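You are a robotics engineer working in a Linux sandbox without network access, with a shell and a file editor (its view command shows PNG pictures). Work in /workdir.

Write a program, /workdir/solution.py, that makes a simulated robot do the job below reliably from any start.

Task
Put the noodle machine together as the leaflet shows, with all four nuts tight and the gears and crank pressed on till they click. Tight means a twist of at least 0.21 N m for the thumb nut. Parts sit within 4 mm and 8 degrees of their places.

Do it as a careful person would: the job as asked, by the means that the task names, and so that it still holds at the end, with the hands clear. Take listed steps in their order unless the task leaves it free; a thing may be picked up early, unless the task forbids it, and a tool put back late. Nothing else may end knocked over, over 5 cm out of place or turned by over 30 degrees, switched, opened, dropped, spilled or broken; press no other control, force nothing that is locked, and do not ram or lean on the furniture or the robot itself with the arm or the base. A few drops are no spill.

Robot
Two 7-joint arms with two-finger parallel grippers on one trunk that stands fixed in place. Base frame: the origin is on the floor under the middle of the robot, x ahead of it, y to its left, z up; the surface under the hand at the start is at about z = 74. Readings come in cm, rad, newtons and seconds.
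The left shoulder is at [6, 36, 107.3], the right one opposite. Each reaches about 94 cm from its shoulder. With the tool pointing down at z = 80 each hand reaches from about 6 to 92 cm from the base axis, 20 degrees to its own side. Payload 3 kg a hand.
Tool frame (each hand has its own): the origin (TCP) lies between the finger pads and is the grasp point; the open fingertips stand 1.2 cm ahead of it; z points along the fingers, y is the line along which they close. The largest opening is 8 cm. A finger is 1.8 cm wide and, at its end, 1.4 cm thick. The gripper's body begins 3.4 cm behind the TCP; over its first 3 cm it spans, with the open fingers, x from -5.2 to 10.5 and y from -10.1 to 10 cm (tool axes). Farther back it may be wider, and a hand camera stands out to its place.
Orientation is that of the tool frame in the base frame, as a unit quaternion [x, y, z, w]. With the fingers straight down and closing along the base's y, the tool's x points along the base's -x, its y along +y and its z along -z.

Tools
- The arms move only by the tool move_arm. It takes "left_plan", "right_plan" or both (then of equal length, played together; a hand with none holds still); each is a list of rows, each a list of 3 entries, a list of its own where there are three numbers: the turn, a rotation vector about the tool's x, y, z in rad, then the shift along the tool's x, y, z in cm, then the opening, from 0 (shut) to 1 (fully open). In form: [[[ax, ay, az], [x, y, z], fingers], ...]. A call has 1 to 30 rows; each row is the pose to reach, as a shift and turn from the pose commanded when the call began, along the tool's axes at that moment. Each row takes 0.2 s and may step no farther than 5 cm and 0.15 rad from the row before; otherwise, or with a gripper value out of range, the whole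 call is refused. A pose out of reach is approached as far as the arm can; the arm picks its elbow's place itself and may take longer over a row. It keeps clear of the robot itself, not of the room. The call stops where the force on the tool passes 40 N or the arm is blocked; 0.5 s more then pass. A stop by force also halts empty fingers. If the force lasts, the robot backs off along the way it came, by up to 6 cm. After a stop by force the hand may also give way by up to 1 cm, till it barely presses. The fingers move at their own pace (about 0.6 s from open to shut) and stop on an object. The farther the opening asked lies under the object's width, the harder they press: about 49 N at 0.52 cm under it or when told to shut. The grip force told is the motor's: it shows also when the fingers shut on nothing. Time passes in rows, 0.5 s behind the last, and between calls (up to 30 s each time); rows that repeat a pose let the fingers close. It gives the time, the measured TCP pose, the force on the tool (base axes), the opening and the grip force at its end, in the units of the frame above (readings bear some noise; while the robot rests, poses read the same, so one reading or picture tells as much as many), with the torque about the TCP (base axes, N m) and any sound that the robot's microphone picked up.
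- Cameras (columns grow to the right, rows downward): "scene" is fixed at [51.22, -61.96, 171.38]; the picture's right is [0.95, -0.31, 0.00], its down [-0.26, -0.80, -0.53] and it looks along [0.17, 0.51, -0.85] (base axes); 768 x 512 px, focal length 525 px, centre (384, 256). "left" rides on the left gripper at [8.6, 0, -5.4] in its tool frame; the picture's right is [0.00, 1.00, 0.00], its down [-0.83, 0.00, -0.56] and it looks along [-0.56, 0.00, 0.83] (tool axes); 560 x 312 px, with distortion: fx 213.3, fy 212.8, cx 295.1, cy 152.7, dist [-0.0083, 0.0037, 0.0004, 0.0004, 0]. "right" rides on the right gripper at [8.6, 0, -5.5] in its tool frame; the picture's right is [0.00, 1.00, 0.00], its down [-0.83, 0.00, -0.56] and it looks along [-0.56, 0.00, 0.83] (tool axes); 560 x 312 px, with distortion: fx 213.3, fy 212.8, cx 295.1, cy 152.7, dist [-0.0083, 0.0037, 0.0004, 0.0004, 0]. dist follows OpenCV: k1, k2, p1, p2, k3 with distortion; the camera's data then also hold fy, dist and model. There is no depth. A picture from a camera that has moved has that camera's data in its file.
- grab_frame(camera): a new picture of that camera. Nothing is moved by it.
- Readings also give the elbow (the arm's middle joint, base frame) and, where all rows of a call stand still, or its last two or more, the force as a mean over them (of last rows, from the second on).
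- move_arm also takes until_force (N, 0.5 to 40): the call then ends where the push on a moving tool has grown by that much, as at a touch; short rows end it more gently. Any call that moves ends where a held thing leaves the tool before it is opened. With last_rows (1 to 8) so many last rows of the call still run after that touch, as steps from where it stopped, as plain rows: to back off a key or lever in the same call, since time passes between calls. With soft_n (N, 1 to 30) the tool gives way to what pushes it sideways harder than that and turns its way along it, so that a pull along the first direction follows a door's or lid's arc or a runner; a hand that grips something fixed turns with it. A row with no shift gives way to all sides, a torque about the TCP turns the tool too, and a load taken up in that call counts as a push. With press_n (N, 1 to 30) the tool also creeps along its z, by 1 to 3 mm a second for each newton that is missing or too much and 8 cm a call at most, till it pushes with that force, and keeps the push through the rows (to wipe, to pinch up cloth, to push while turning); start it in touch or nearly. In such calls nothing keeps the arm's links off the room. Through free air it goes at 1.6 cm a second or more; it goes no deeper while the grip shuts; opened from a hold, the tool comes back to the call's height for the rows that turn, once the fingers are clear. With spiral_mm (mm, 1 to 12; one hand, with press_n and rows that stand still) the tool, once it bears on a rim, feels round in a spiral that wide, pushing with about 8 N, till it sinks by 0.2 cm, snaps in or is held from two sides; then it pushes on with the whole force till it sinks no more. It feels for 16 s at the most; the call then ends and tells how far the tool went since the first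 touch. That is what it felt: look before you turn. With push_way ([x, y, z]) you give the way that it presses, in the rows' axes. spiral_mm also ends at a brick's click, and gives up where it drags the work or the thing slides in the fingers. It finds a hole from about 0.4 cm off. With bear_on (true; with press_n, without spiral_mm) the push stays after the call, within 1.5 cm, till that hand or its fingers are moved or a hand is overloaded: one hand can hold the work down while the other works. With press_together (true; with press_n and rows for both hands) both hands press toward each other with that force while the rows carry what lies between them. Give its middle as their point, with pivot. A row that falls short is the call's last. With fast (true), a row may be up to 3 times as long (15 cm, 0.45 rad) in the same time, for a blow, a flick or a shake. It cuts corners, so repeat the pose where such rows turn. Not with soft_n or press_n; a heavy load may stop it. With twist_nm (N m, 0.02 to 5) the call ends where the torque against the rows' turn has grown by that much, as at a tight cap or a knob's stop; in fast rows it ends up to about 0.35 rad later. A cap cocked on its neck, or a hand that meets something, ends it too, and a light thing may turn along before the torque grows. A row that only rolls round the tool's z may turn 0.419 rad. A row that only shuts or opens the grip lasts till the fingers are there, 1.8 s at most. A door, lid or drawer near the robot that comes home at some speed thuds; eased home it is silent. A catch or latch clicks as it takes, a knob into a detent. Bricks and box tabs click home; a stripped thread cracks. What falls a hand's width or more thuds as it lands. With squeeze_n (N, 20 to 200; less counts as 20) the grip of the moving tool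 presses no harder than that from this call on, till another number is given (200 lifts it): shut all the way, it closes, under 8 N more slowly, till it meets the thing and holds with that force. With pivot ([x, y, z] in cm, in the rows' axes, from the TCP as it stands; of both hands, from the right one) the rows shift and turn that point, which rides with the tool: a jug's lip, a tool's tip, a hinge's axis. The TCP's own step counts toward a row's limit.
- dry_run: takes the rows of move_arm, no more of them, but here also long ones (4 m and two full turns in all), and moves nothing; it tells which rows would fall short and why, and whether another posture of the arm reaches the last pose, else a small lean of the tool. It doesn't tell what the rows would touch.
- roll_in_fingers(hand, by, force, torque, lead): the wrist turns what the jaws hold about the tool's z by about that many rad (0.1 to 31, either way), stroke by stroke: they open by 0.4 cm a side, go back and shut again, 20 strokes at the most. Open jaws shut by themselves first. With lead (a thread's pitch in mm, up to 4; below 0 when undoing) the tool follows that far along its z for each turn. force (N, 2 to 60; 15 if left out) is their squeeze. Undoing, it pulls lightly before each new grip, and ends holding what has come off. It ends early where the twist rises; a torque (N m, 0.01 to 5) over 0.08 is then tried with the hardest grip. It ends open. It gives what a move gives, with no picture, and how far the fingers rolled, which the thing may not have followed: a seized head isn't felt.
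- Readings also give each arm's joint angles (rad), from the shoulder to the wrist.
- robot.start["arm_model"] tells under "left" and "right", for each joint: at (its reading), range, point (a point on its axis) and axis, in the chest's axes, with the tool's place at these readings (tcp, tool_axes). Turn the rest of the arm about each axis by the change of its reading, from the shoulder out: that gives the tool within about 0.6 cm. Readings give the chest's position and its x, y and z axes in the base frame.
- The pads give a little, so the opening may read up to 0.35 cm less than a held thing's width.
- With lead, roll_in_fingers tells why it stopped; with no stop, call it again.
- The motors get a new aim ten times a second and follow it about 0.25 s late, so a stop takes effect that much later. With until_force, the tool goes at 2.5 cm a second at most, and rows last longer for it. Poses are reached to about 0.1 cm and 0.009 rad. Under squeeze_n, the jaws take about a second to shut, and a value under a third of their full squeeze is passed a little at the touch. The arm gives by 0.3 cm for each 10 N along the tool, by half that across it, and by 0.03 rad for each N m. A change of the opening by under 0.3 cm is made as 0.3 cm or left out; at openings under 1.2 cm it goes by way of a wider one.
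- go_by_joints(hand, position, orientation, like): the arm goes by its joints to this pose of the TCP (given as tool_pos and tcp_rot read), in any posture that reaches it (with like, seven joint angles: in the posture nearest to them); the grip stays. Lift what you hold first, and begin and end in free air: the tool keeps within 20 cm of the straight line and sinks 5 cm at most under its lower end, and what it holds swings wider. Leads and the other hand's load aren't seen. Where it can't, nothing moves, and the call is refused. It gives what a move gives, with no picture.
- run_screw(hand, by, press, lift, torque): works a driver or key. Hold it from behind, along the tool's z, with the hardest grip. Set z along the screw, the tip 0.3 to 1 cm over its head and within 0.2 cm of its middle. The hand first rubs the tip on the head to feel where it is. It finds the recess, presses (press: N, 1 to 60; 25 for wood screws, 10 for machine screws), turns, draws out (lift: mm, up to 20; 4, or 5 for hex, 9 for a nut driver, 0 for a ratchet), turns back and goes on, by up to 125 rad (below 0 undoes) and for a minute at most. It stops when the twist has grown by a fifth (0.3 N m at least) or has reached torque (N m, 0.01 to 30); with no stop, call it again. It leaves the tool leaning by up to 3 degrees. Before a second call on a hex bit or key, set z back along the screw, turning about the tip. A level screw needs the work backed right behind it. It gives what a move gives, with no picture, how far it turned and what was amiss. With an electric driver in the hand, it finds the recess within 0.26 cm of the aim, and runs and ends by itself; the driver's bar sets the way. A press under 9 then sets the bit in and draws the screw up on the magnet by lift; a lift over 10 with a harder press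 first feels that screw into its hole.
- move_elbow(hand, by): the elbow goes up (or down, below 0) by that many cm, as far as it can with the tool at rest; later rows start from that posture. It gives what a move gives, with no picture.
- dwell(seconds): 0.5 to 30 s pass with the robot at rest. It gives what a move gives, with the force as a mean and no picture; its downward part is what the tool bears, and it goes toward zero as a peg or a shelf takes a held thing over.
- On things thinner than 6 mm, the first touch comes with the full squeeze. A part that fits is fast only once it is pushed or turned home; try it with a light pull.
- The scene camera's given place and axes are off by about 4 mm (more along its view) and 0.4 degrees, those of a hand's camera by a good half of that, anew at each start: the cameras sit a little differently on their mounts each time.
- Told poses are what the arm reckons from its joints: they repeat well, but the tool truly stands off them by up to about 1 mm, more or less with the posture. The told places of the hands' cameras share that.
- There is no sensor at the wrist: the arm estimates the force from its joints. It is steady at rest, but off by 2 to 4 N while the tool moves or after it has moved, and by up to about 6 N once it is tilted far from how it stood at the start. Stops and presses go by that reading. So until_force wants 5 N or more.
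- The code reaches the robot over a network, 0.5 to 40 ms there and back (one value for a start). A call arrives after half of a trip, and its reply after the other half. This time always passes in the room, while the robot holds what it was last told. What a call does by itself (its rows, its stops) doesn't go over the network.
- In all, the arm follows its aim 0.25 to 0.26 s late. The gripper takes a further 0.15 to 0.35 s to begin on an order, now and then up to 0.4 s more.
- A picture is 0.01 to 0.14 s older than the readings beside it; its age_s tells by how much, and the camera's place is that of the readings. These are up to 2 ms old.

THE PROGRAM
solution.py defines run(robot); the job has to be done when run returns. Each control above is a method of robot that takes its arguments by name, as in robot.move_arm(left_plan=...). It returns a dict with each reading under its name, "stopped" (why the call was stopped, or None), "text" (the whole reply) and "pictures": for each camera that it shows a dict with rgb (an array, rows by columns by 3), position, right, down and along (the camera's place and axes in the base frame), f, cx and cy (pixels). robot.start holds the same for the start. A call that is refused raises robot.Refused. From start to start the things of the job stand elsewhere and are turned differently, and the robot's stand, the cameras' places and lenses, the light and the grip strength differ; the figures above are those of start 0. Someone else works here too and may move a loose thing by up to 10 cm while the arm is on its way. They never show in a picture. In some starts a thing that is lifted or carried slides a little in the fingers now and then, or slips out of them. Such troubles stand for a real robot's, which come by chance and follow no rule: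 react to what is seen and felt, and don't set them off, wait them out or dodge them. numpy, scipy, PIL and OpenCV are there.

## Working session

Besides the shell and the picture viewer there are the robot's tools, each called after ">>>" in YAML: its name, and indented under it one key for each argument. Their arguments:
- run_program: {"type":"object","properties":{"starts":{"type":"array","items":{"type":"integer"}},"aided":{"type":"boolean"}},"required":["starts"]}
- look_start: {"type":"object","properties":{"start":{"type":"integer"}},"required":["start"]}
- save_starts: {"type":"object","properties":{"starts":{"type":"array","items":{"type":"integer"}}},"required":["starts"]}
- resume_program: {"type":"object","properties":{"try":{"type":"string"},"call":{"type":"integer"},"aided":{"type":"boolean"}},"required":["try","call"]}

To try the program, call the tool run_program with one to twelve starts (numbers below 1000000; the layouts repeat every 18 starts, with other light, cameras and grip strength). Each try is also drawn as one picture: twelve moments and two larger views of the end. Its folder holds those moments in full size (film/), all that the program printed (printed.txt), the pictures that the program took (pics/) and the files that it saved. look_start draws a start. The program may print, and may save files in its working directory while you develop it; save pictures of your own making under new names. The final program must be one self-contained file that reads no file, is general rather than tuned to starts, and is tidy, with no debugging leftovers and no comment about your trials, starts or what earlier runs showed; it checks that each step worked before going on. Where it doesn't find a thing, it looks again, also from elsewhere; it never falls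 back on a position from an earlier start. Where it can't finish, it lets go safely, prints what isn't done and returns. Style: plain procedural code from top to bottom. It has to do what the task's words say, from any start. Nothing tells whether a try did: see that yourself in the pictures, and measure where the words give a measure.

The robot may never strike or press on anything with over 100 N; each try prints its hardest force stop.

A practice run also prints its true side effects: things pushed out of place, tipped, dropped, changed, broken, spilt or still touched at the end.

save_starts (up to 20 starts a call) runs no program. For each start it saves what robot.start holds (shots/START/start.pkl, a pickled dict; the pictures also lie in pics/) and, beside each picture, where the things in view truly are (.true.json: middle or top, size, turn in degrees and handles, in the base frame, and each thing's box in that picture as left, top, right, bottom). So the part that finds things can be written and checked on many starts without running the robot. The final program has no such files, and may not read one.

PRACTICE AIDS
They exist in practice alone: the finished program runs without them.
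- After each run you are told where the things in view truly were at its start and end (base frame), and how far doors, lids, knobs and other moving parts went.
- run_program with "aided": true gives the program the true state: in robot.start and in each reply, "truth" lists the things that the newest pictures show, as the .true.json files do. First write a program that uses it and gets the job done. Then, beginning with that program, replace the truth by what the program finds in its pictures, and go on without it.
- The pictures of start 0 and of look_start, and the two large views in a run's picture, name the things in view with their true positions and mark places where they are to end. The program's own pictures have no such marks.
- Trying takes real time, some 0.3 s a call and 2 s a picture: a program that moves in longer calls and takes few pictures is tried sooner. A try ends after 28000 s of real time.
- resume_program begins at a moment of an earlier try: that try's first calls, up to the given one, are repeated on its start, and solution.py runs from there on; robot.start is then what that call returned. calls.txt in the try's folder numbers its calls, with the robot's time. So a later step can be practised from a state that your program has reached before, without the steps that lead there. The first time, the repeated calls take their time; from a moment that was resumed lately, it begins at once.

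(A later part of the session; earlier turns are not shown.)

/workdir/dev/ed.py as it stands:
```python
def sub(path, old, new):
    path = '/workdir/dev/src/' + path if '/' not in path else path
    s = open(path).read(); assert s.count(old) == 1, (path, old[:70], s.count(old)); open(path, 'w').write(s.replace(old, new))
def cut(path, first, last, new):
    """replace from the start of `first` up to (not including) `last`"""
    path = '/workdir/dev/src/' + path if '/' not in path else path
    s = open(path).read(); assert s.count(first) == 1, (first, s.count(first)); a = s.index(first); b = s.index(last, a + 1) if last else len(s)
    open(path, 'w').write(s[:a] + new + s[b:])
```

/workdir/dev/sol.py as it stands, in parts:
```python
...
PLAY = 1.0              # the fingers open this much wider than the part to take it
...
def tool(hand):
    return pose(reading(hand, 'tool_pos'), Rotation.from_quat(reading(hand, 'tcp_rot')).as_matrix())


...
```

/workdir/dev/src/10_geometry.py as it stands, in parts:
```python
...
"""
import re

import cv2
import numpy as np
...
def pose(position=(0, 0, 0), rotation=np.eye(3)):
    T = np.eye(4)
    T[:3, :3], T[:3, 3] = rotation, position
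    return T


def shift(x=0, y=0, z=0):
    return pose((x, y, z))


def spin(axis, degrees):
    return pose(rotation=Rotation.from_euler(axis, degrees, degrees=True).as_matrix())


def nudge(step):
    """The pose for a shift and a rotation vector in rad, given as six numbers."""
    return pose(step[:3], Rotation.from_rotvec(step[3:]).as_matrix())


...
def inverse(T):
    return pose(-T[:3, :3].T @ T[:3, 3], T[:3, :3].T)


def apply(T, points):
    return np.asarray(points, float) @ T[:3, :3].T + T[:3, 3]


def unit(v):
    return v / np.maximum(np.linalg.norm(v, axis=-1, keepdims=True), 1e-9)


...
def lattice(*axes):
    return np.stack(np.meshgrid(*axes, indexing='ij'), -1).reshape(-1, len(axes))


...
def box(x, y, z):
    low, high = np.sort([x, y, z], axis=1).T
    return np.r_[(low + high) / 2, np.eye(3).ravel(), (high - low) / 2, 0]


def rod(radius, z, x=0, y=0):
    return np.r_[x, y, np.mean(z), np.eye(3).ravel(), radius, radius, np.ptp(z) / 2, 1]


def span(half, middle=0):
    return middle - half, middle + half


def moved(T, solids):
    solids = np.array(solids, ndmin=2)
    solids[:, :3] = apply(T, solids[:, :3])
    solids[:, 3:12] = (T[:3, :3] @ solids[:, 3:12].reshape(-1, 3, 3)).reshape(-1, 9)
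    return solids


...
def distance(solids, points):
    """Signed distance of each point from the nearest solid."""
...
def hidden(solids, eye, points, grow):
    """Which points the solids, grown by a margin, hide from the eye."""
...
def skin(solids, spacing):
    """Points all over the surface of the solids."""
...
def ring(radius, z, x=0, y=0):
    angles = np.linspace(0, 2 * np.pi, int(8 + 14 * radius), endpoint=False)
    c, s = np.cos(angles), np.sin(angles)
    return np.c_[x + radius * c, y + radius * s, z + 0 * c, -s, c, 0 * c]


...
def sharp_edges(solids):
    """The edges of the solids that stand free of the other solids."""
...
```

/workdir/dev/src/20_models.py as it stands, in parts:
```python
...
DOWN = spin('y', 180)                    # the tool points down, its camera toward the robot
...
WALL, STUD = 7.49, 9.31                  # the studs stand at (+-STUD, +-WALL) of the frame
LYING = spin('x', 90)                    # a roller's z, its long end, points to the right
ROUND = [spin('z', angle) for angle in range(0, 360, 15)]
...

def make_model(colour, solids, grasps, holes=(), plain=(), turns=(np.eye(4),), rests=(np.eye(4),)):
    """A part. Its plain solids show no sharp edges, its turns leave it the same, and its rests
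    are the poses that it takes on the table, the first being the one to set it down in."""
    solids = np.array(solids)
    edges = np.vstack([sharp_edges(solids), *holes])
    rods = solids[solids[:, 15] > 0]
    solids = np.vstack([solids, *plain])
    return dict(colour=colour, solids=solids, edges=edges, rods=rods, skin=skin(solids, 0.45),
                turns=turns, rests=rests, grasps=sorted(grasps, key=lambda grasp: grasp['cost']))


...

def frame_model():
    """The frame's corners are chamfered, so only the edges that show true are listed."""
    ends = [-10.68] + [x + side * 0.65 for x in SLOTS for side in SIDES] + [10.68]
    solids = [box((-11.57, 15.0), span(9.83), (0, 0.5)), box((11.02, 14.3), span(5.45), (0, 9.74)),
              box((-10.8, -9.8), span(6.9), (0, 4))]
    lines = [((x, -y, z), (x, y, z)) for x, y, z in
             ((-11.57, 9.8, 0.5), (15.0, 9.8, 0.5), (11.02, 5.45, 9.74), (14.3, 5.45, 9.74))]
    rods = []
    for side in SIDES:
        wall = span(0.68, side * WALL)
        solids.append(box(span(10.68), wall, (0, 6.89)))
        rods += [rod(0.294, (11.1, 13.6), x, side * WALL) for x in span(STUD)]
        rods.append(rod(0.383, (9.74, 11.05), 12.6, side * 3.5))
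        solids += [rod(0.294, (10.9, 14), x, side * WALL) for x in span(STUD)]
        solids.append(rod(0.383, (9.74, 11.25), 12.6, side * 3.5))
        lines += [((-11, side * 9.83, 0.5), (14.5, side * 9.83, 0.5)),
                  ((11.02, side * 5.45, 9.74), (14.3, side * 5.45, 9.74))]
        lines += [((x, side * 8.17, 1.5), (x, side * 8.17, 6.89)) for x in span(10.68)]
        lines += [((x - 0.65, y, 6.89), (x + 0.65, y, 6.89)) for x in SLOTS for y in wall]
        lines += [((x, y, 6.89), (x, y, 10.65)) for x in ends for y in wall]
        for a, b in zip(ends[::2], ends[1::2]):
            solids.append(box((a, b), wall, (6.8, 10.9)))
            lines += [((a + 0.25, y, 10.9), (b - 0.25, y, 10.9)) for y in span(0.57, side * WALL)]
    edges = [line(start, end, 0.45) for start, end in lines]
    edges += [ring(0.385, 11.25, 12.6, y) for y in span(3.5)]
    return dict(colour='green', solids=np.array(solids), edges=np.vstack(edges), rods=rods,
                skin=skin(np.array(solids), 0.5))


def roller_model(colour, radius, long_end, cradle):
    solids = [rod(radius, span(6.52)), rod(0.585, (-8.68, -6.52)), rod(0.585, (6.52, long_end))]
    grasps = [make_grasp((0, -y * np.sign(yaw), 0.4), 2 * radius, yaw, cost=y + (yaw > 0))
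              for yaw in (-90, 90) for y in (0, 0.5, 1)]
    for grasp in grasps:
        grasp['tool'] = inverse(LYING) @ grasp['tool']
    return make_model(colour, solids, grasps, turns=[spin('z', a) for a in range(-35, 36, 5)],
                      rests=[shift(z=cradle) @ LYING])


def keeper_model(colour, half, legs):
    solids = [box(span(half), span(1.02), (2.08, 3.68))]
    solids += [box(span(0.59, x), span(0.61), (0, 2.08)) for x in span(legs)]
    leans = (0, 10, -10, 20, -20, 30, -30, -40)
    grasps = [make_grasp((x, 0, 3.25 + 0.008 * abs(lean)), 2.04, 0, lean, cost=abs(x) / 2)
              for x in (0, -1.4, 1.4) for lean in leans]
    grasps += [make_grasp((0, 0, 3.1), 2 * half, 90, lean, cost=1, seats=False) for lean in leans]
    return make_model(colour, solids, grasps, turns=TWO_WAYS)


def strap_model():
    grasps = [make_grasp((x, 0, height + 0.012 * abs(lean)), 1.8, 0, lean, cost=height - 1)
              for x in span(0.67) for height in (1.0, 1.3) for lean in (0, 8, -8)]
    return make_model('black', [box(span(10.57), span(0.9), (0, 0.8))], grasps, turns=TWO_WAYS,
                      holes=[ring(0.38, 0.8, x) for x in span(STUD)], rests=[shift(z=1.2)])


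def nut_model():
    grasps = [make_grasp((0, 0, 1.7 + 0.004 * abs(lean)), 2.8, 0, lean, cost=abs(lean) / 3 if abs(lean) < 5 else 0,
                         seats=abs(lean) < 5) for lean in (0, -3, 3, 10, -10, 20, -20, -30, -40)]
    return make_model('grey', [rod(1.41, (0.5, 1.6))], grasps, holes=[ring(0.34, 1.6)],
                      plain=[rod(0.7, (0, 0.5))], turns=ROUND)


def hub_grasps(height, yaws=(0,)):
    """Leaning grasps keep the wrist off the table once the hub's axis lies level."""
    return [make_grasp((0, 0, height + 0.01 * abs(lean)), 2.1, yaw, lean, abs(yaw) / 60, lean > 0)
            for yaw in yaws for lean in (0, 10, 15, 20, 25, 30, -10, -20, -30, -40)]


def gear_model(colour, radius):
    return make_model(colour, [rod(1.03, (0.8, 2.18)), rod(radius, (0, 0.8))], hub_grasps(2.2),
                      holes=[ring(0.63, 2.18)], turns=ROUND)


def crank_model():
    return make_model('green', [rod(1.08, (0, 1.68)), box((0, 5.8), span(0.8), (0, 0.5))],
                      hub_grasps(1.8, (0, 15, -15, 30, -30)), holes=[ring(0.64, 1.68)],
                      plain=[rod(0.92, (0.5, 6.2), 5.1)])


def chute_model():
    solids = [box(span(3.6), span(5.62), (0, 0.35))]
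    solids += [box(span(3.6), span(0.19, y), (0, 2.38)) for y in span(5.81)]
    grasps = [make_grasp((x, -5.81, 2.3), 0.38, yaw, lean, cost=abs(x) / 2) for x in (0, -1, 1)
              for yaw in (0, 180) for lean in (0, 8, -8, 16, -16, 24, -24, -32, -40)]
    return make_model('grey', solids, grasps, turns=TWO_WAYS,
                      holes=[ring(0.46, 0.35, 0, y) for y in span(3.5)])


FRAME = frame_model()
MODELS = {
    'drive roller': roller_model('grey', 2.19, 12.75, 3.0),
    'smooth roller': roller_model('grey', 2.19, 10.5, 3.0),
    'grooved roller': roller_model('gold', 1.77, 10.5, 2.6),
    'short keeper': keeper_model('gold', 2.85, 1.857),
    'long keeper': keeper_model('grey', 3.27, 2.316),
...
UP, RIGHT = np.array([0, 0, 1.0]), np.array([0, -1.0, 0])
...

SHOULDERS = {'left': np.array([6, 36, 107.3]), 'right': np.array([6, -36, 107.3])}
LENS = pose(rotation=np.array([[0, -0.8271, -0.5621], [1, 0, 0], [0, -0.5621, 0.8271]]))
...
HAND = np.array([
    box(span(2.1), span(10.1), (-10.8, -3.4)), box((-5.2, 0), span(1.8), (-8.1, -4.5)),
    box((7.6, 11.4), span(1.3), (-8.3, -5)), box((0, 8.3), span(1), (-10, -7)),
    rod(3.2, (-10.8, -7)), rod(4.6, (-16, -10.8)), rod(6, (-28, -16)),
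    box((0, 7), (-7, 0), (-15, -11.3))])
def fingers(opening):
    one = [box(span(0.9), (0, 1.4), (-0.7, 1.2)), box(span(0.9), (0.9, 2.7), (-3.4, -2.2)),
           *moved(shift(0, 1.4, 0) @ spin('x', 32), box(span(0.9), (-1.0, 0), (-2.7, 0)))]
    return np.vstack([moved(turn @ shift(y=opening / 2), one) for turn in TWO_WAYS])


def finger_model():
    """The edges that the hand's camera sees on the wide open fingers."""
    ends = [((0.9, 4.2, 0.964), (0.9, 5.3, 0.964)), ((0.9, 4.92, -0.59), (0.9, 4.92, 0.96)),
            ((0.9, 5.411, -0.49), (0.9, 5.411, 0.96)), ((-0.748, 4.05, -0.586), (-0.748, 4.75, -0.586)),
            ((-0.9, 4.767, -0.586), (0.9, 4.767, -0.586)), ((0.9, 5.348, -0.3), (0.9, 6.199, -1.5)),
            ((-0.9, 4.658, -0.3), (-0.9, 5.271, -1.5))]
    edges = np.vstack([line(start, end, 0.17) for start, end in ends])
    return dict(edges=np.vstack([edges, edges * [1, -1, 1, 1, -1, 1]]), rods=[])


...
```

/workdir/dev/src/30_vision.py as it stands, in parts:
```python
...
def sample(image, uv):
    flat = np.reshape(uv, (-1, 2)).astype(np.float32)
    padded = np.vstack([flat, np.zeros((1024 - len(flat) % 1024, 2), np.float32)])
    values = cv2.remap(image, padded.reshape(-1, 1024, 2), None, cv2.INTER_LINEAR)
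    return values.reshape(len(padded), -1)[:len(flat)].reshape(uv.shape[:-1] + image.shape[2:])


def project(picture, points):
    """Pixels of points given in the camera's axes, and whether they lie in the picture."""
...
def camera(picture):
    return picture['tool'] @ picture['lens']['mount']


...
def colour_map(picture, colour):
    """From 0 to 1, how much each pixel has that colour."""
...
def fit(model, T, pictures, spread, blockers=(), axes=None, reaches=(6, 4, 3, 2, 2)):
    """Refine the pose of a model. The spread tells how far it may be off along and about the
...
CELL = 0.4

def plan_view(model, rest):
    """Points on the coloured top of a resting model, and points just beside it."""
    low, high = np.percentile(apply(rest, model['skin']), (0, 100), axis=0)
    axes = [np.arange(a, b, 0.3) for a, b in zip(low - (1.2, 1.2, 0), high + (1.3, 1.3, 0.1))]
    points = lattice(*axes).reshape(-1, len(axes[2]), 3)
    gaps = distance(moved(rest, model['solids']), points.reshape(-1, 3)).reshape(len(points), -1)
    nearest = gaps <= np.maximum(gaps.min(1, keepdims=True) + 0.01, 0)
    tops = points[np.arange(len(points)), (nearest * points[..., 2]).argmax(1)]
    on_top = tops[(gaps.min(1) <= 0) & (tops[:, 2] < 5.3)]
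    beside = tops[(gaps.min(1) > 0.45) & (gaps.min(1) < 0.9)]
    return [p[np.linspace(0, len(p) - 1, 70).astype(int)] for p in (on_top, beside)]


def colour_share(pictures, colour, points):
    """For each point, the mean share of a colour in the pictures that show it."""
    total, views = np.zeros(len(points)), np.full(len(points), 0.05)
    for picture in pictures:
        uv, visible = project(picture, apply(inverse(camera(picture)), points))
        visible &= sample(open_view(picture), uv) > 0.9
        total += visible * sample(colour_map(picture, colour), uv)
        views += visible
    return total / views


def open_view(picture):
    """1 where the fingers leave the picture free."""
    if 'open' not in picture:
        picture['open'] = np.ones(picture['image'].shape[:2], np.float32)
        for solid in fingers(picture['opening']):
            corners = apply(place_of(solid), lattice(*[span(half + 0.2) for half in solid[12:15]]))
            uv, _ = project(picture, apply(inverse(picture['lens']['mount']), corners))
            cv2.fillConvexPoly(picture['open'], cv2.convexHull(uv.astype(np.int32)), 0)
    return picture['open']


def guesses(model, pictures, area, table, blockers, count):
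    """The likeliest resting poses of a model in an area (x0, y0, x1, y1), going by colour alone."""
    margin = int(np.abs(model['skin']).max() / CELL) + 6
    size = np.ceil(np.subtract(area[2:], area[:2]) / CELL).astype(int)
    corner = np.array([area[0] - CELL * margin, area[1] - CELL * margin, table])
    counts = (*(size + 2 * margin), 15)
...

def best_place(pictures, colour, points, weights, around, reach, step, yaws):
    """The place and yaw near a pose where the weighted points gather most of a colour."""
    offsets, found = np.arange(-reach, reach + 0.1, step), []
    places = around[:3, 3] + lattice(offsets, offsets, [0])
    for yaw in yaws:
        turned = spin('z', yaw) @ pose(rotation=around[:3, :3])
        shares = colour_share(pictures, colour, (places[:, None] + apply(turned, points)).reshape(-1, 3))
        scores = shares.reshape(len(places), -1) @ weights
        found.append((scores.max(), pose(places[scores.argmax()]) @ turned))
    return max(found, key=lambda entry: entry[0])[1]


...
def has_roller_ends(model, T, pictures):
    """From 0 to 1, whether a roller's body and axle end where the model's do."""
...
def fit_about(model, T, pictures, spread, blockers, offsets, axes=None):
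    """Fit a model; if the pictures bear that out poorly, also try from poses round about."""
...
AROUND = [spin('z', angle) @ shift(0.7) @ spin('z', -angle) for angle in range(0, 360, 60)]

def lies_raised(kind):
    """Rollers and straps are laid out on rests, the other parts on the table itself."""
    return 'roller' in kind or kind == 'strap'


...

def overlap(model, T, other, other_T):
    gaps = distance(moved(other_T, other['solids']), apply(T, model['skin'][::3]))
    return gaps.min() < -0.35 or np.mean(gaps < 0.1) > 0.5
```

View /workdir/pics/a.png

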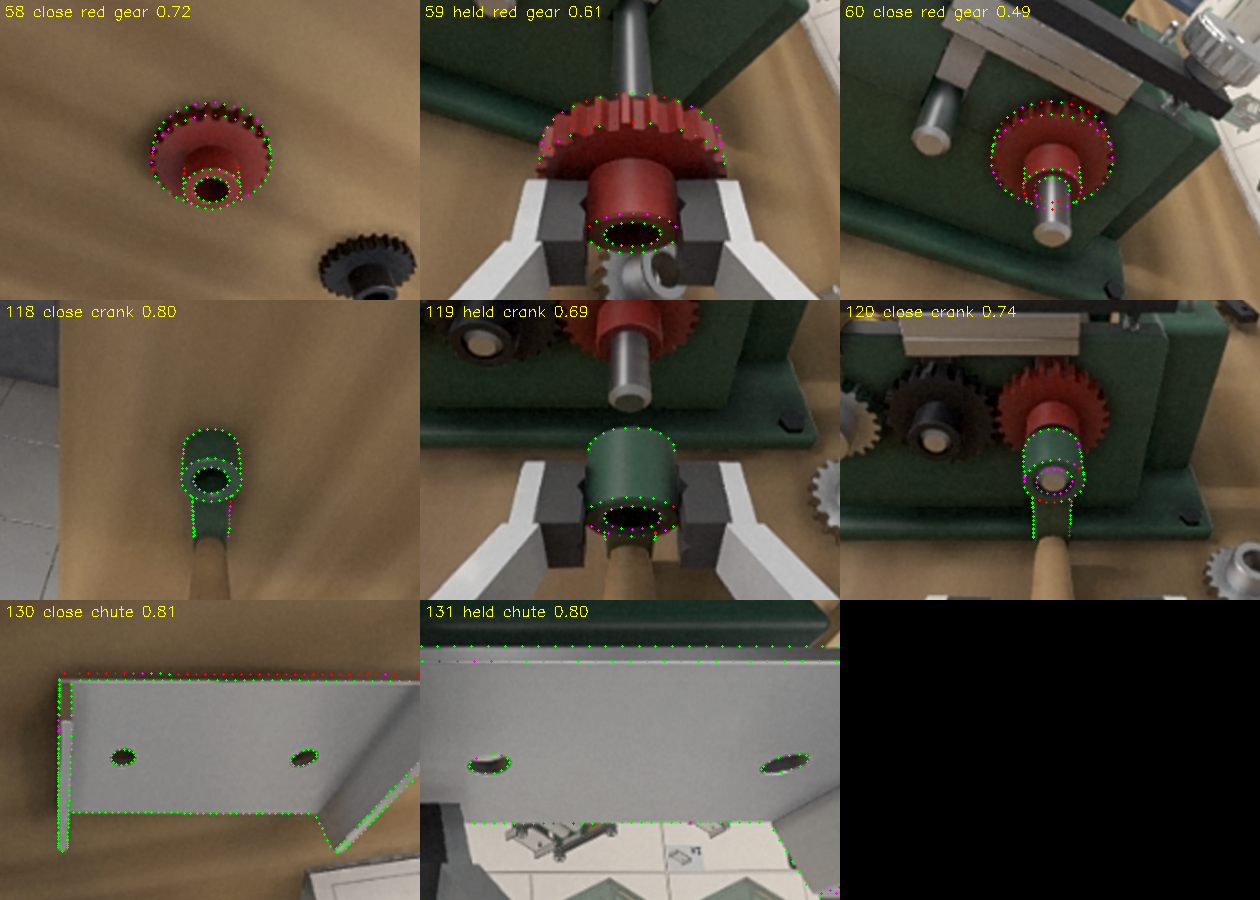

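```bash
cd /workdir/dev; cp -r src src_026; python - <<'EOF'
from ed import *
# ---------------- models
cut('20_models.py', 'def make_model', 'def frame_model', '''def make_model(colour, solids, grasps, pinches=(), holes=(), plain=(), turns=(np.eye(4),),
               tips=(np.eye(4),), raised=0):
    """A part. Its plain solids show neither its colour nor sharp edges, and its turns leave it the
    same. Its tips are the ways in which it can lie on the table; it is laid out in the first of
    them, raised on a rest or not. Its grasps seat it, its pinches serve when it has fallen."""
    coloured = np.array(solids)
    solids = np.vstack([coloured, *plain])
    surface = skin(solids, 0.45)
    rests = [pose(-np.r_[apply(tip, surface).mean(0)[:2], apply(tip, surface)[:, 2].min()]) @ tip for tip in tips]
    return dict(colour=colour, coloured=coloured, solids=solids, skin=surface, turns=turns,
                edges=np.vstack([sharp_edges(coloured), *holes]), rods=coloured[coloured[:, 15] > 0],
                upright=rests[0], rests=[shift(z=raised) @ rests[0]] * (raised > 0) + rests,
                grasps=sorted(grasps, key=lambda grasp: grasp['cost']),
                pinches=sorted(pinches, key=lambda grasp: grasp['cost']))


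def make_grasp(point, width, yaw=0, lean=0, cost=0, seats=True):
    """The tool's pose on a part. A positive lean lowers the camera's side of the hand.
    A grasp that does not seat the part serves only to shift it on the table."""
    return dict(tool=pose(point) @ spin('z', yaw) @ spin('y', -lean) @ DOWN, width=width,
                cost=cost + abs(lean) / 30, seats=seats)


def make_pinches(point, width, turn=np.eye(4)):
    """Grasps from all round the line through a point that runs along the y of a turn."""
    return [dict(tool=pose(point) @ turn @ spin('y', angle) @ way @ shift(z=-back), width=width,
                 cost=1 + back, seats=False)
            for angle in range(0, 360, 15) for way in TWO_WAYS for back in (0, 0.45, 0.85)]


''')
sub('20_models.py', '''                      rests=[shift(z=cradle) @ LYING])''', '''                      tips=[LYING], raised=cradle - radius)''')
sub('20_models.py', '''    return make_model(colour, solids, grasps, turns=TWO_WAYS)
''', '''    pinches = make_pinches((0, 0, 2.88), 2 * half, spin('z', 90)) + make_pinches((1.4, 0, 2.88), 2.04)
    return make_model(colour, solids, grasps, pinches, turns=TWO_WAYS,
                      tips=[np.eye(4), LYING, spin('x', 180), spin('y', 90)])
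''')
sub('20_models.py', '''    return make_model('black', [box(span(10.57), span(0.9), (0, 0.8))], grasps, turns=TWO_WAYS,
                      holes=[ring(0.38, 0.8, x) for x in span(STUD)], rests=[shift(z=1.2)])''',
'''    pinches = [pinch for x in span(5) for pinch in make_pinches((x, 0, 0.4), 0.8, LYING)]
    return make_model('black', [box(span(10.57), span(0.9), (0, 0.8))], grasps, pinches, turns=TWO_WAYS,
                      holes=[ring(0.38, 0.8, x) for x in span(STUD)], tips=[np.eye(4), LYING], raised=1.2)''')
cut('20_models.py', 'def nut_model', 'def hub_grasps', '''def nut_model():
    grasps = [make_grasp((0, 0, 1.7), 2.8, 0, lean, cost=abs(lean) / 3) for lean in (0, -3, 3)]
    grasps += [make_grasp((0, 0, 1.7 + 0.004 * abs(lean)), 2.8, 0, lean, seats=False)
               for lean in (10, -10, 20, -20, -30, -40)]
    return make_model('grey', [rod(1.41, (0.6, 1.6)), rod(0.71, (0, 0.6))], grasps,
                      make_pinches((0, 0, 1.1), 2.8), holes=[ring(0.34, 1.6), ring(0.34, 0)],
                      turns=ROUND, tips=[spin('x', tip) for tip in (0, 41, 90, 180)])


''')
cut('20_models.py', 'def gear_model', 'FRAME = frame_model', '''def gear_model(colour, radius):
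    askew = 180 - np.degrees(np.arctan2(1.38, radius - 0.95))
    return make_model(colour, [rod(1.03, (0.8, 2.18)), rod(radius, (0, 0.8))], hub_grasps(2.2),
                      make_pinches((0, 0, 0.4), 2 * radius + 0.1), holes=[ring(0.63, 2.18), ring(0.63, 0)],
                      turns=ROUND, tips=[spin('x', tip) for tip in (0, 90, askew, 180)])


def crank_model():
    pinches = make_pinches((5.1, 0, 4), 1.84, spin('z', 90)) + make_pinches((2.7, 0, 0.25), 0.5, LYING)
    return make_model('green', [rod(1.08, (0, 1.68)), box((0, 5.8), span(0.8), (0, 0.5))],
                      hub_grasps(1.8, (0, 15, -15, 30, -30)), pinches, holes=[ring(0.64, 1.68), ring(0.64, 0)],
                      plain=[rod(0.92, (0.5, 6.2), 5.1)], tips=[spin('x', tip) for tip in (0, 90, -90)])


def chute_model():
    solids = [box(span(3.6), span(5.62), (0, 0.35))]
    solids += [box(span(3.6), span(0.19, y), (0, 2.38)) for y in span(5.81)]
    grasps = [make_grasp((x, -5.81, 2.3), 0.38, yaw, lean, cost=abs(x) / 2) for x in (0, -1, 1)
              for yaw in (0, 180) for lean in (0, 8, -8, 16, -16, 24, -24, -32, -40)]
    return make_model('grey', solids, grasps, make_pinches((0, 0, 0.18), 7.2, spin('z', 90)), turns=TWO_WAYS,
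                      holes=[ring(0.46, z, 0, y) for y in span(3.5) for z in (0, 0.35)],
                      tips=[np.eye(4), spin('x', 180)])


''')
sub('20_models.py', '''def finger_model():''', '''def whole_hand(width):
    """The hand with the room that its fingers need to take a thing of that width."""
    return np.vstack([HAND, fingers(width), fingers(width + PLAY)])


def finger_model():''')
sub('20_models.py', '''SHOULDERS = {''', '''PLAY = 1.0              # the fingers open this much wider than a part to take it
RELEASE = 0.5           # and this much to let it go in its seat
SHOULDERS = {''')

# ---------------- vision
cut('30_vision.py', 'def plan_view', 'def best_place', '''def plan_view(model, rest):
    """Points on the coloured top of a resting model, and points just beside it."""
    low, high = np.percentile(apply(rest, model['skin']), (0, 100), axis=0)
    axes = [np.arange(a, b, 0.3) for a, b in zip(low - (1.2, 1.2, 0), high + (1.3, 1.3, 0.1))]
    points = lattice(*axes).reshape(-1, len(axes[2]), 3)
    gaps = distance(moved(rest, model['solids']), points.reshape(-1, 3)).reshape(len(points), -1)
    nearest = gaps <= np.maximum(gaps.min(1, keepdims=True) + 0.01, 0)
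    tops = points[np.arange(len(points)), (nearest * points[..., 2]).argmax(1)]
    on_top = tops[distance(moved(rest, model['coloured']), tops) <= 0]
    beside = tops[(gaps.min(1) > 0.45) & (gaps.min(1) < 0.9)]
    return [p[np.linspace(0, len(p) - 1, 70).astype(int)] for p in (on_top, beside)]


def free_of(picture, solids):
    """1 where the solids leave the picture free."""
    free = np.ones(picture['image'].shape[:2], np.float32)
    for solid in solids:
        uv, _ = project(picture, apply(inverse(camera(picture)), skin(solid[None], 1)))
        cv2.fillConvexPoly(free, cv2.convexHull(uv.astype(np.int32)), 0)
    return cv2.erode(free, np.ones((5, 5)))


def colour_share(pictures, colour, points):
    """For each point, the mean share of a colour in the pictures that show it."""
    total, views = np.zeros(len(points)), np.full(len(points), 0.05)
    for picture in pictures:
        if 'open' not in picture:
            picture['open'] = free_of(picture, moved(picture['tool'], fingers(picture['opening'])))
        uv, visible = project(picture, apply(inverse(camera(picture)), points))
        visible &= sample(picture['open'], uv) > 0.9
        total += visible * sample(colour_map(picture, colour), uv)
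        views += visible
    return total / views


def guesses(model, rests, pictures, area, table, blockers, count, alike=180):
    """The likeliest resting poses of a model in an area (x0, y0, x1, y1), going by colour alone.
    Two guesses at one place are turned against each other by more than the angle alike."""
    margin = int(np.abs(model['skin']).max() / CELL) + 8
    size = np.ceil(np.subtract(area[2:], area[:2]) / CELL).astype(int)
    corner = np.array([area[0] - CELL * margin, area[1] - CELL * margin, table])
    counts = (*(size + 2 * margin), 17)
    volume = colour_share(pictures, model['colour'], corner + CELL * lattice(*map(np.arange, counts)))
    volume = volume.reshape(counts).astype(np.float32)
    poses, scores = [], []
    for rest in rests:
        on_top, beside = plan_view(model, rest)
        repeats = len(model['turns']) if abs(rest[2, 2]) > 0.99 else 1
        for yaw in np.arange(0, 360 / repeats, 180 / margin if repeats < 3 else 360):
            score = np.zeros(size, np.float32)
            for points, weight in ((on_top, 1), (beside, -0.7)):
                cells = np.round(apply(spin('z', yaw), points) / CELL + (margin, margin, 0))
                for i, j, k in cells.astype(int):
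                    score += weight / len(points) * volume[i:i + size[0], j:j + size[1], min(k, 16)]
            poses.append(spin('z', yaw) @ rest)
            scores.append(score)
    scores, turns, found = np.array(scores), np.array(poses)[:, :3, :3], []
    blockers = np.vstack(blockers)
    while len(found) < count and scores.max() > 0.25:
        which, i, j = np.unravel_index(scores.argmax(), scores.shape)
        T = shift(area[0] + CELL * i, area[1] + CELL * j, table) @ poses[which]
        points = apply(T, model['skin'][::len(model['skin']) // 30])
        if any(hidden(blockers, camera(picture)[:3, 3], points, 0.3).mean() < 0.5 for picture in pictures):
            found.append((T, scores[which, i, j]))
        like = (turns * turns[which]).sum((1, 2)) > 0.999 + 2 * np.cos(np.radians(alike))
        scores[like, max(i - 5, 0):i + 6, max(j - 5, 0):j + 6] = 0
    return found


''')
cut('30_vision.py', 'def lies_raised', 'def overlap', '''RESTING = (1.5, 1.5, 0.06, 0.5, 0.5, 20)      # how far a guess at a part may be off
LEANING = (1.5, 1.5, 1.0, 12, 12, 20)         # and how far if it may lean on something


def sightings(kind, pictures, area, table, blockers, count):
    """Poses at which parts of a kind seem to be laid out in an area, each with its merit."""
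    model, found = MODELS[kind], []
    likely = guesses(model, model['rests'][:1], pictures, area, table, blockers, 2 * count + 3)
    for T, score in likely:
        offsets = AROUND if score > 0.88 * likely[:count][-1][1] else ()
        T, merit = fit_about(model, T, pictures, RESTING, blockers, offsets)
        found.append((merit, kind, T))
        if 'roller' in kind:
            flips = [T @ shift(z=along) @ spin('y', 180) for along in (0, model['skin'][:, 2].max() - 8.68)]
            fits = [(T, merit)] + [fit(model, flip, pictures, RESTING, blockers) for flip in flips]
            found[-1:] = [(merit * has_roller_ends(model, T, pictures), kind, T) for T, merit in fits]
    return found


def identify(kind, pictures, area, table, blockers):
    """Poses at which a part seems to lie in a small area, whichever way up, each with its merit."""
    model = MODELS[kind]
    fits = [fit(model, T, pictures, RESTING, blockers)
            for T, _ in guesses(model, model['rests'], pictures, area, table, blockers, 24, 25)]
    for T, _ in sorted(fits, key=lambda entry: -entry[1])[:4]:
        T, merit = fit_about(model, T, pictures, LEANING, blockers, AROUND)
        fits.append((T, merit - 0.05))
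    return [(merit * (has_roller_ends(model, T, pictures) if 'roller' in kind else 1), kind, T)
            for T, merit in fits]


''')
EOF
cat > src/40_planning.py <<'EOF'
# ------------------------------------------------------------------ what is known

STATE = {}      # the robot, its last readings, the frame's pose, the hand at work and its load
HANDS = {}      # per hand: its lens, the frame's pose as it sees it, and the opening asked
PARTS = []      # each: kind, model, pose T (None while lost or held), and whether it is fitted


def table():
    return STATE['frame'][2, 3]


def others(part):
    """The frame and every other part whose place is known, as models with poses."""
    return [(FRAME, STATE['frame'])] + [(other['model'], other['T']) for other in PARTS
                                        if other is not part and other['T'] is not None]


def blockers(part):
    return [moved(T, model['solids']) for model, T in others(part)]


def obstacles(part):
    points = np.vstack([apply(T, model['skin']) for model, T in others(part)])
    return points[points[:, 2] > table() + 0.3]


def middle_of(model, T):
    return apply(T, model['skin'].mean(0))


# ------------------------------------------------------------------ reach and room

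STANDOFF = 7            # a part is looked at from this far back along the tool
HAND_SKIN = skin(HAND, 1.2)


def slack(hand, T):
    """How much farther the arm could stretch at a pose of the tool."""
    wrist = T[:3, 3] - 20.7 * T[:3, 2] - SHOULDERS[hand]
    along = wrist @ T[:3, 2]
    return 71.9 - np.hypot(along, np.linalg.norm(wrist - along * T[:3, 2]) - 8.8)


def attitude(hand, T):
    """The tool's tilt from straight down (x, y) and its yaw, in rad and without a jump within the
    wrist's range, and how far that yaw lies from the middle of the range."""
    tilt = unit(np.array([T[1, 2], -T[0, 2], 0])) * np.arccos(np.clip(-T[2, 2], -1, 1))
    level = nudge(np.r_[0, 0, 0, -tilt]) @ T @ DOWN
    out = unit((T[:3, 3] - SHOULDERS[hand])[:2])
    middle = np.arctan2(out[1], out[0]) + (0.785 if hand == 'right' else -0.785) - 0.7 * tilt[:2] @ out
    off = (np.arctan2(level[1, 0], level[0, 0]) - middle + np.pi) % (2 * np.pi) - np.pi
    return np.r_[tilt[:2], middle + off], off


def gap(solids, T, points):
    """The room, up to 2 cm, between solids at a pose and the table or any of the points."""
    solids = moved(T, solids)
    reach = (np.abs(solids[:, 3:12].reshape(-1, 3, 3)) * solids[:, None, 12:15]).sum(2)
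    rods = solids[:, 15] > 0
    slope = np.abs(solids[rods, 11])
    reach[rods, 2] = solids[rods, 14] * slope + solids[rods, 12] * np.sqrt(1 - np.minimum(slope, 1) ** 2)
    low, high = (solids[:, :3] - reach).min(0), (solids[:, :3] + reach).max(0)
    if low[2] < table():
        return low[2] - table()
    points = points[points[:, 2] > low[2] - 2]
    points = points[((points > low - 2) & (points < high + 2)).all(1)]
    return min(2, low[2] - table(), distance(solids, points).min(initial=2))


def strain(hand, T):
    """What a pose of the tool costs the arm; endless where it is out of reach."""
    if T[2, 2] > 0.05:
        return np.inf
    spare = slack(hand, T)
    if spare < 0.15 or slack(hand, T @ shift(z=-STANDOFF)) < -0.4:
        return np.inf
    turn, off = attitude(hand, T)
    return max(0, 1 - spare) + 0.3 * np.hypot(*turn[:2]) + 0.1 * off ** 2 if abs(off) < 2.75 else np.inf


def crowding(T, width, points, place):
    """What it costs that the hand comes close to things on its way in; endless where it hits."""
    tips = np.vstack([fingers(width), fingers(width + (RELEASE if 'way' in place else PLAY))])
    way, cost = place.get('way', -STANDOFF * T[:3, 2]), 0
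    for back in (0, 0.35, 0.7, 1):
        for solids, least, ample in ((tips, 0.03, 0.3), (HAND, 0.2, 1.2)):
            room = gap(solids, pose(back * way) @ T, points)
            if room < least:
                return np.inf
            cost = max(cost, 3 * max(0, 1 - room / ample) ** 2)
    return cost


# ------------------------------------------------------------------ planning a carry
# A place is a dict with the part's pose T there; a seat also has its way out.
# A carry tells the part, the hand, the grasp, the tool's poses to take and to leave it, and the goal.

def best_hold(hand, part, grasp, place, points):
    """The cheapest pose of the tool that holds the part at a place with a grasp, and its cost.
    It is kept with the place, since that is tried with many others."""
    if (hand, id(grasp)) not in place:
        options = [(pose(drop * UP) @ place['T'] @ turn @ grasp['tool'], drop)
                   for turn in place.get('turns', part['model']['turns']) for drop in place.get('drops', [0])]
        costs = [strain(hand, T) + 1.5 * drop if abs(T[2, 1]) < 0.6 or 'way' in place else np.inf
                 for T, drop in options]
        best = np.inf, None
        for index in np.argsort(costs):
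            if costs[index] < best[0]:
                cost = costs[index] + crowding(options[index][0], grasp['width'], points, place)
                best = (cost, options[index][0]) if cost < best[0] else best
        place[hand, id(grasp)] = best
    return place[hand, id(grasp)]


def hands_at(place):
    return [hand for hand in SHOULDERS if np.linalg.norm((place['T'][:3, 3] - SHOULDERS[hand])[:2]) < 94]


def best_carry(part, grasps, start, goal, points, limit=np.inf):
    """The cheapest carry with one hand from one place to another, or None."""
    best = None
    for grasp in grasps:
        for hand in sorted(set(hands_at(start)) & set(hands_at(goal))):
            cost = grasp['cost'] + (0.3 if hand != STATE['hand'] else 0)
            for place in sorted((start, goal), key=lambda place: 'spare' in place):
                allowed = cost < limit and (grasp['seats'] or 'way' not in goal)
                cost += best_hold(hand, part, grasp, place, points)[0] if allowed else np.inf
            if cost < limit:
                limit = cost
                best = dict(part=part, hand=hand, grasp=grasp, take=start[hand, id(grasp)][1],
                            leave=goal[hand, id(grasp)][1], goal=goal, cost=cost)
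    return best


def holds_at(part, grasps, place, points):
    """The ways to hold a part at a place, the cheapest first: cost, hand, grasp and pose."""
    holds = [(hand, grasp, *best_hold(hand, part, grasp, place, points))
             for hand in hands_at(place) for grasp in grasps if grasp['seats'] or 'way' not in place]
    return sorted(((cost + grasp['cost'], hand, grasp, T) for hand, grasp, cost, T in holds if cost < np.inf),
                  key=lambda hold: hold[0])


def hands_fit(giver_width, taker_width, taker):
    """Whether two hands keep clear of each other as they meet and part; the taker's pose is
    given in the giver's axes."""
    tips = skin(whole_hand(taker_width)[len(HAND):], 0.4)
    for T in (taker, taker @ shift(z=-2), shift(z=2) @ taker):
        for points, least in ((HAND_SKIN, 0.7), (tips, 0.3)):
            if distance(whole_hand(giver_width), apply(T, points)).min() < least:
                return False
    return True


def meeting(part, giver, taker, points):
    """A pose beside the frame for the giving hand at which the other can take the pose taker,
    given in its axes; or None."""
    side = np.sign(SHOULDERS[giver][1])
    other, solids = 'right' if giver == 'left' else 'left', whole_hand(8)
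    spot = STATE['frame'][:3, 3] + (-7, 19 * np.sign(part['T'][1, 3] - STATE['frame'][1, 3]), 0)
    for height in range(16, 32, 2):
        options = [pose(spot + height * UP) @ spin('x', -side * tilt) @ DOWN @ spin('z', roll)
                   for tilt in (90, 75, 60, 45) for roll in range(0, 360, 15)]
        options = [(strain(giver, T) + strain(other, T @ taker), T) for T in options
                   if side * (T @ taker)[1, 2] > 0.5]
        for cost, T in sorted(options, key=lambda option: option[0]):
            if cost < 2 and all(gap(solids, at @ shift(z=back), points) > 1.4
                                for at in (T, T @ taker) for back in (0, -STANDOFF)):
                return T
    return None


def best_hand_over(part, start, goal, points):
    """A carry in which one hand picks the part up and the other takes it from the far side."""
    model, options = part['model'], []
    for first in holds_at(part, model['pinches'], start, points)[:30]:
        for second in holds_at(part, model['grasps'], goal, points)[:20]:
            for turn in model['turns'][::len(model['turns']) // 4 or 1] if first[1] != second[1] else ():
                taker = inverse(first[2]['tool']) @ turn @ second[2]['tool']
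                if taker[2, 2] < 0.05:
                    options.append((first[0] + second[0] + 2 * (1 + taker[2, 2]), first, second, taker))
    for cost, (_, giver, pinch, take), (_, hand, grasp, leave), taker in sorted(options, key=lambda o: o[0])[:200]:
        T = meeting(part, giver, taker, points) if hands_fit(pinch['width'], grasp['width'], taker) else None
        if T is not None:
            return dict(part=part, hand=hand, grasp=grasp, take=T @ taker, leave=leave, goal=goal, cost=cost + 3,
                        giver=dict(part=part, hand=giver, grasp=pinch, take=take, leave=T))
    return None


def where_it_lies(part, T):
    """A strap may be taken with the hand leaning across it, for it rolls flat in the pads."""
    place = dict(T=T)
    if part['kind'] == 'strap' and T[2, 2] > 0.7:
        place['turns'] = [turn @ shift(z=0.4) @ spin('x', lean) @ shift(z=-0.4)
                          for turn in TWO_WAYS for lean in range(-20, 21, 2)]
    return place


def spare_places(part, rest, near, points, room=1.5):
    """Free places for the part on the table among the other parts, the nearest to a point first."""
    spots = lattice(np.arange(50, 96, 2.0), np.arange(-60, 61, 2.0))
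    spots = spots[[cv2.pointPolygonTest(STATE['bare'], tuple(spot), False) >= 0 for spot in spots]]
    repeats = len(part['model']['turns']) if abs(rest[2, 2]) > 0.99 else 1
    for x, y in sorted(spots, key=lambda spot: np.linalg.norm(spot - near[:2])):
        for yaw in range(0, 360 // repeats, 45):
            T = shift(x, y, table()) @ spin('z', yaw) @ rest
            if gap(part['model']['solids'], shift(z=2) @ T, points + 2 * UP) > room:
                yield dict(where_it_lies(part, T), spare=True)


def cheapest(carries):
    return min(filter(None, carries), key=lambda carry: carry['cost'], default=None)


def plan_by_table(part, start, seat, points, limit):
    """The first leg of a way to the seat on which the part is set down and taken anew."""
    grasps, best, tried = part['model']['grasps'], None, 0
    if not holds_at(part, grasps, start, points) or not holds_at(part, grasps, seat, points):
        return None
    for spare in islice(spare_places(part, part['model']['upright'], part['T'][:3, 3], points), 1200):
        second = best_carry(part, grasps, spare, seat, points, limit)
        first = second and best_carry(part, grasps, start, spare, points, limit - second['cost'])
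        if first:
            limit = first['cost'] + second['cost']
            best = dict(first, cost=limit)
        tried += best is not None
        if tried > 25:
            break
    return best


def plan_rescue(part, start, seat, points):
    """A carry that brings a fallen part upright, or at least to where that can be done."""
    model, handy = part['model'], apply(STATE['frame'], (-9, -19, 0))
    uprights = list(islice(spare_places(part, model['upright'], handy, points, 1.9), 8))

    def righting(place):
        options = [best_carry(part, model['pinches'], place, goal, points) for goal in uprights]
        return cheapest(options) or next(filter(None, (
            best_hand_over(part, place, goal, points) for goal in uprights + [seat])), None)

    if not holds_at(part, model['pinches'], start, points):
        return None
    as_it_lies = pose(-middle_of(model, part['T']) * (1, 1, 0) - table() * UP) @ part['T']
    spares = islice(spare_places(part, as_it_lies, handy, points, 1.9), 16)
    shifts = filter(None, (best_carry(part, model['pinches'], start, spare, points) for spare in spares))
    return righting(start) or next((carry for carry in shifts if righting(carry['goal'])), None)


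def plan(parts, seat):
    """Choose among like parts and plan the next carry: straight to the seat if that is easy."""
    cases = [(part, where_it_lies(part, part['T']), dict(seat), obstacles(part)) for part in parts]
    best = None
    for part, *case in cases:
        best = best_carry(part, part['model']['grasps'], *case, best['cost'] if best else np.inf) or best
    if best is None or best['cost'] > 6:
        for case in cases:
            best = plan_by_table(*case, best['cost'] if best else np.inf) or best
    return best or cheapest(plan_rescue(*case) for case in cases)


def seat_of(kind, T, way):
    """A roller may be let go a little over its seat, where the fingers have more room."""
    seat = dict(T=STATE['frame'] @ T, way=STATE['frame'][:3, :3] @ (way + 1.2 * unit(way)))
    if 'roller' in kind:
        seat['drops'] = np.arange(0, 2.1, 0.25)
    return seat


EOF
python - <<'EOF'
from ed import *
sub('10_geometry.py', 'import re\n', 'import re\nfrom itertools import chain, islice\n')
EOF
```

```text
(no output)
```

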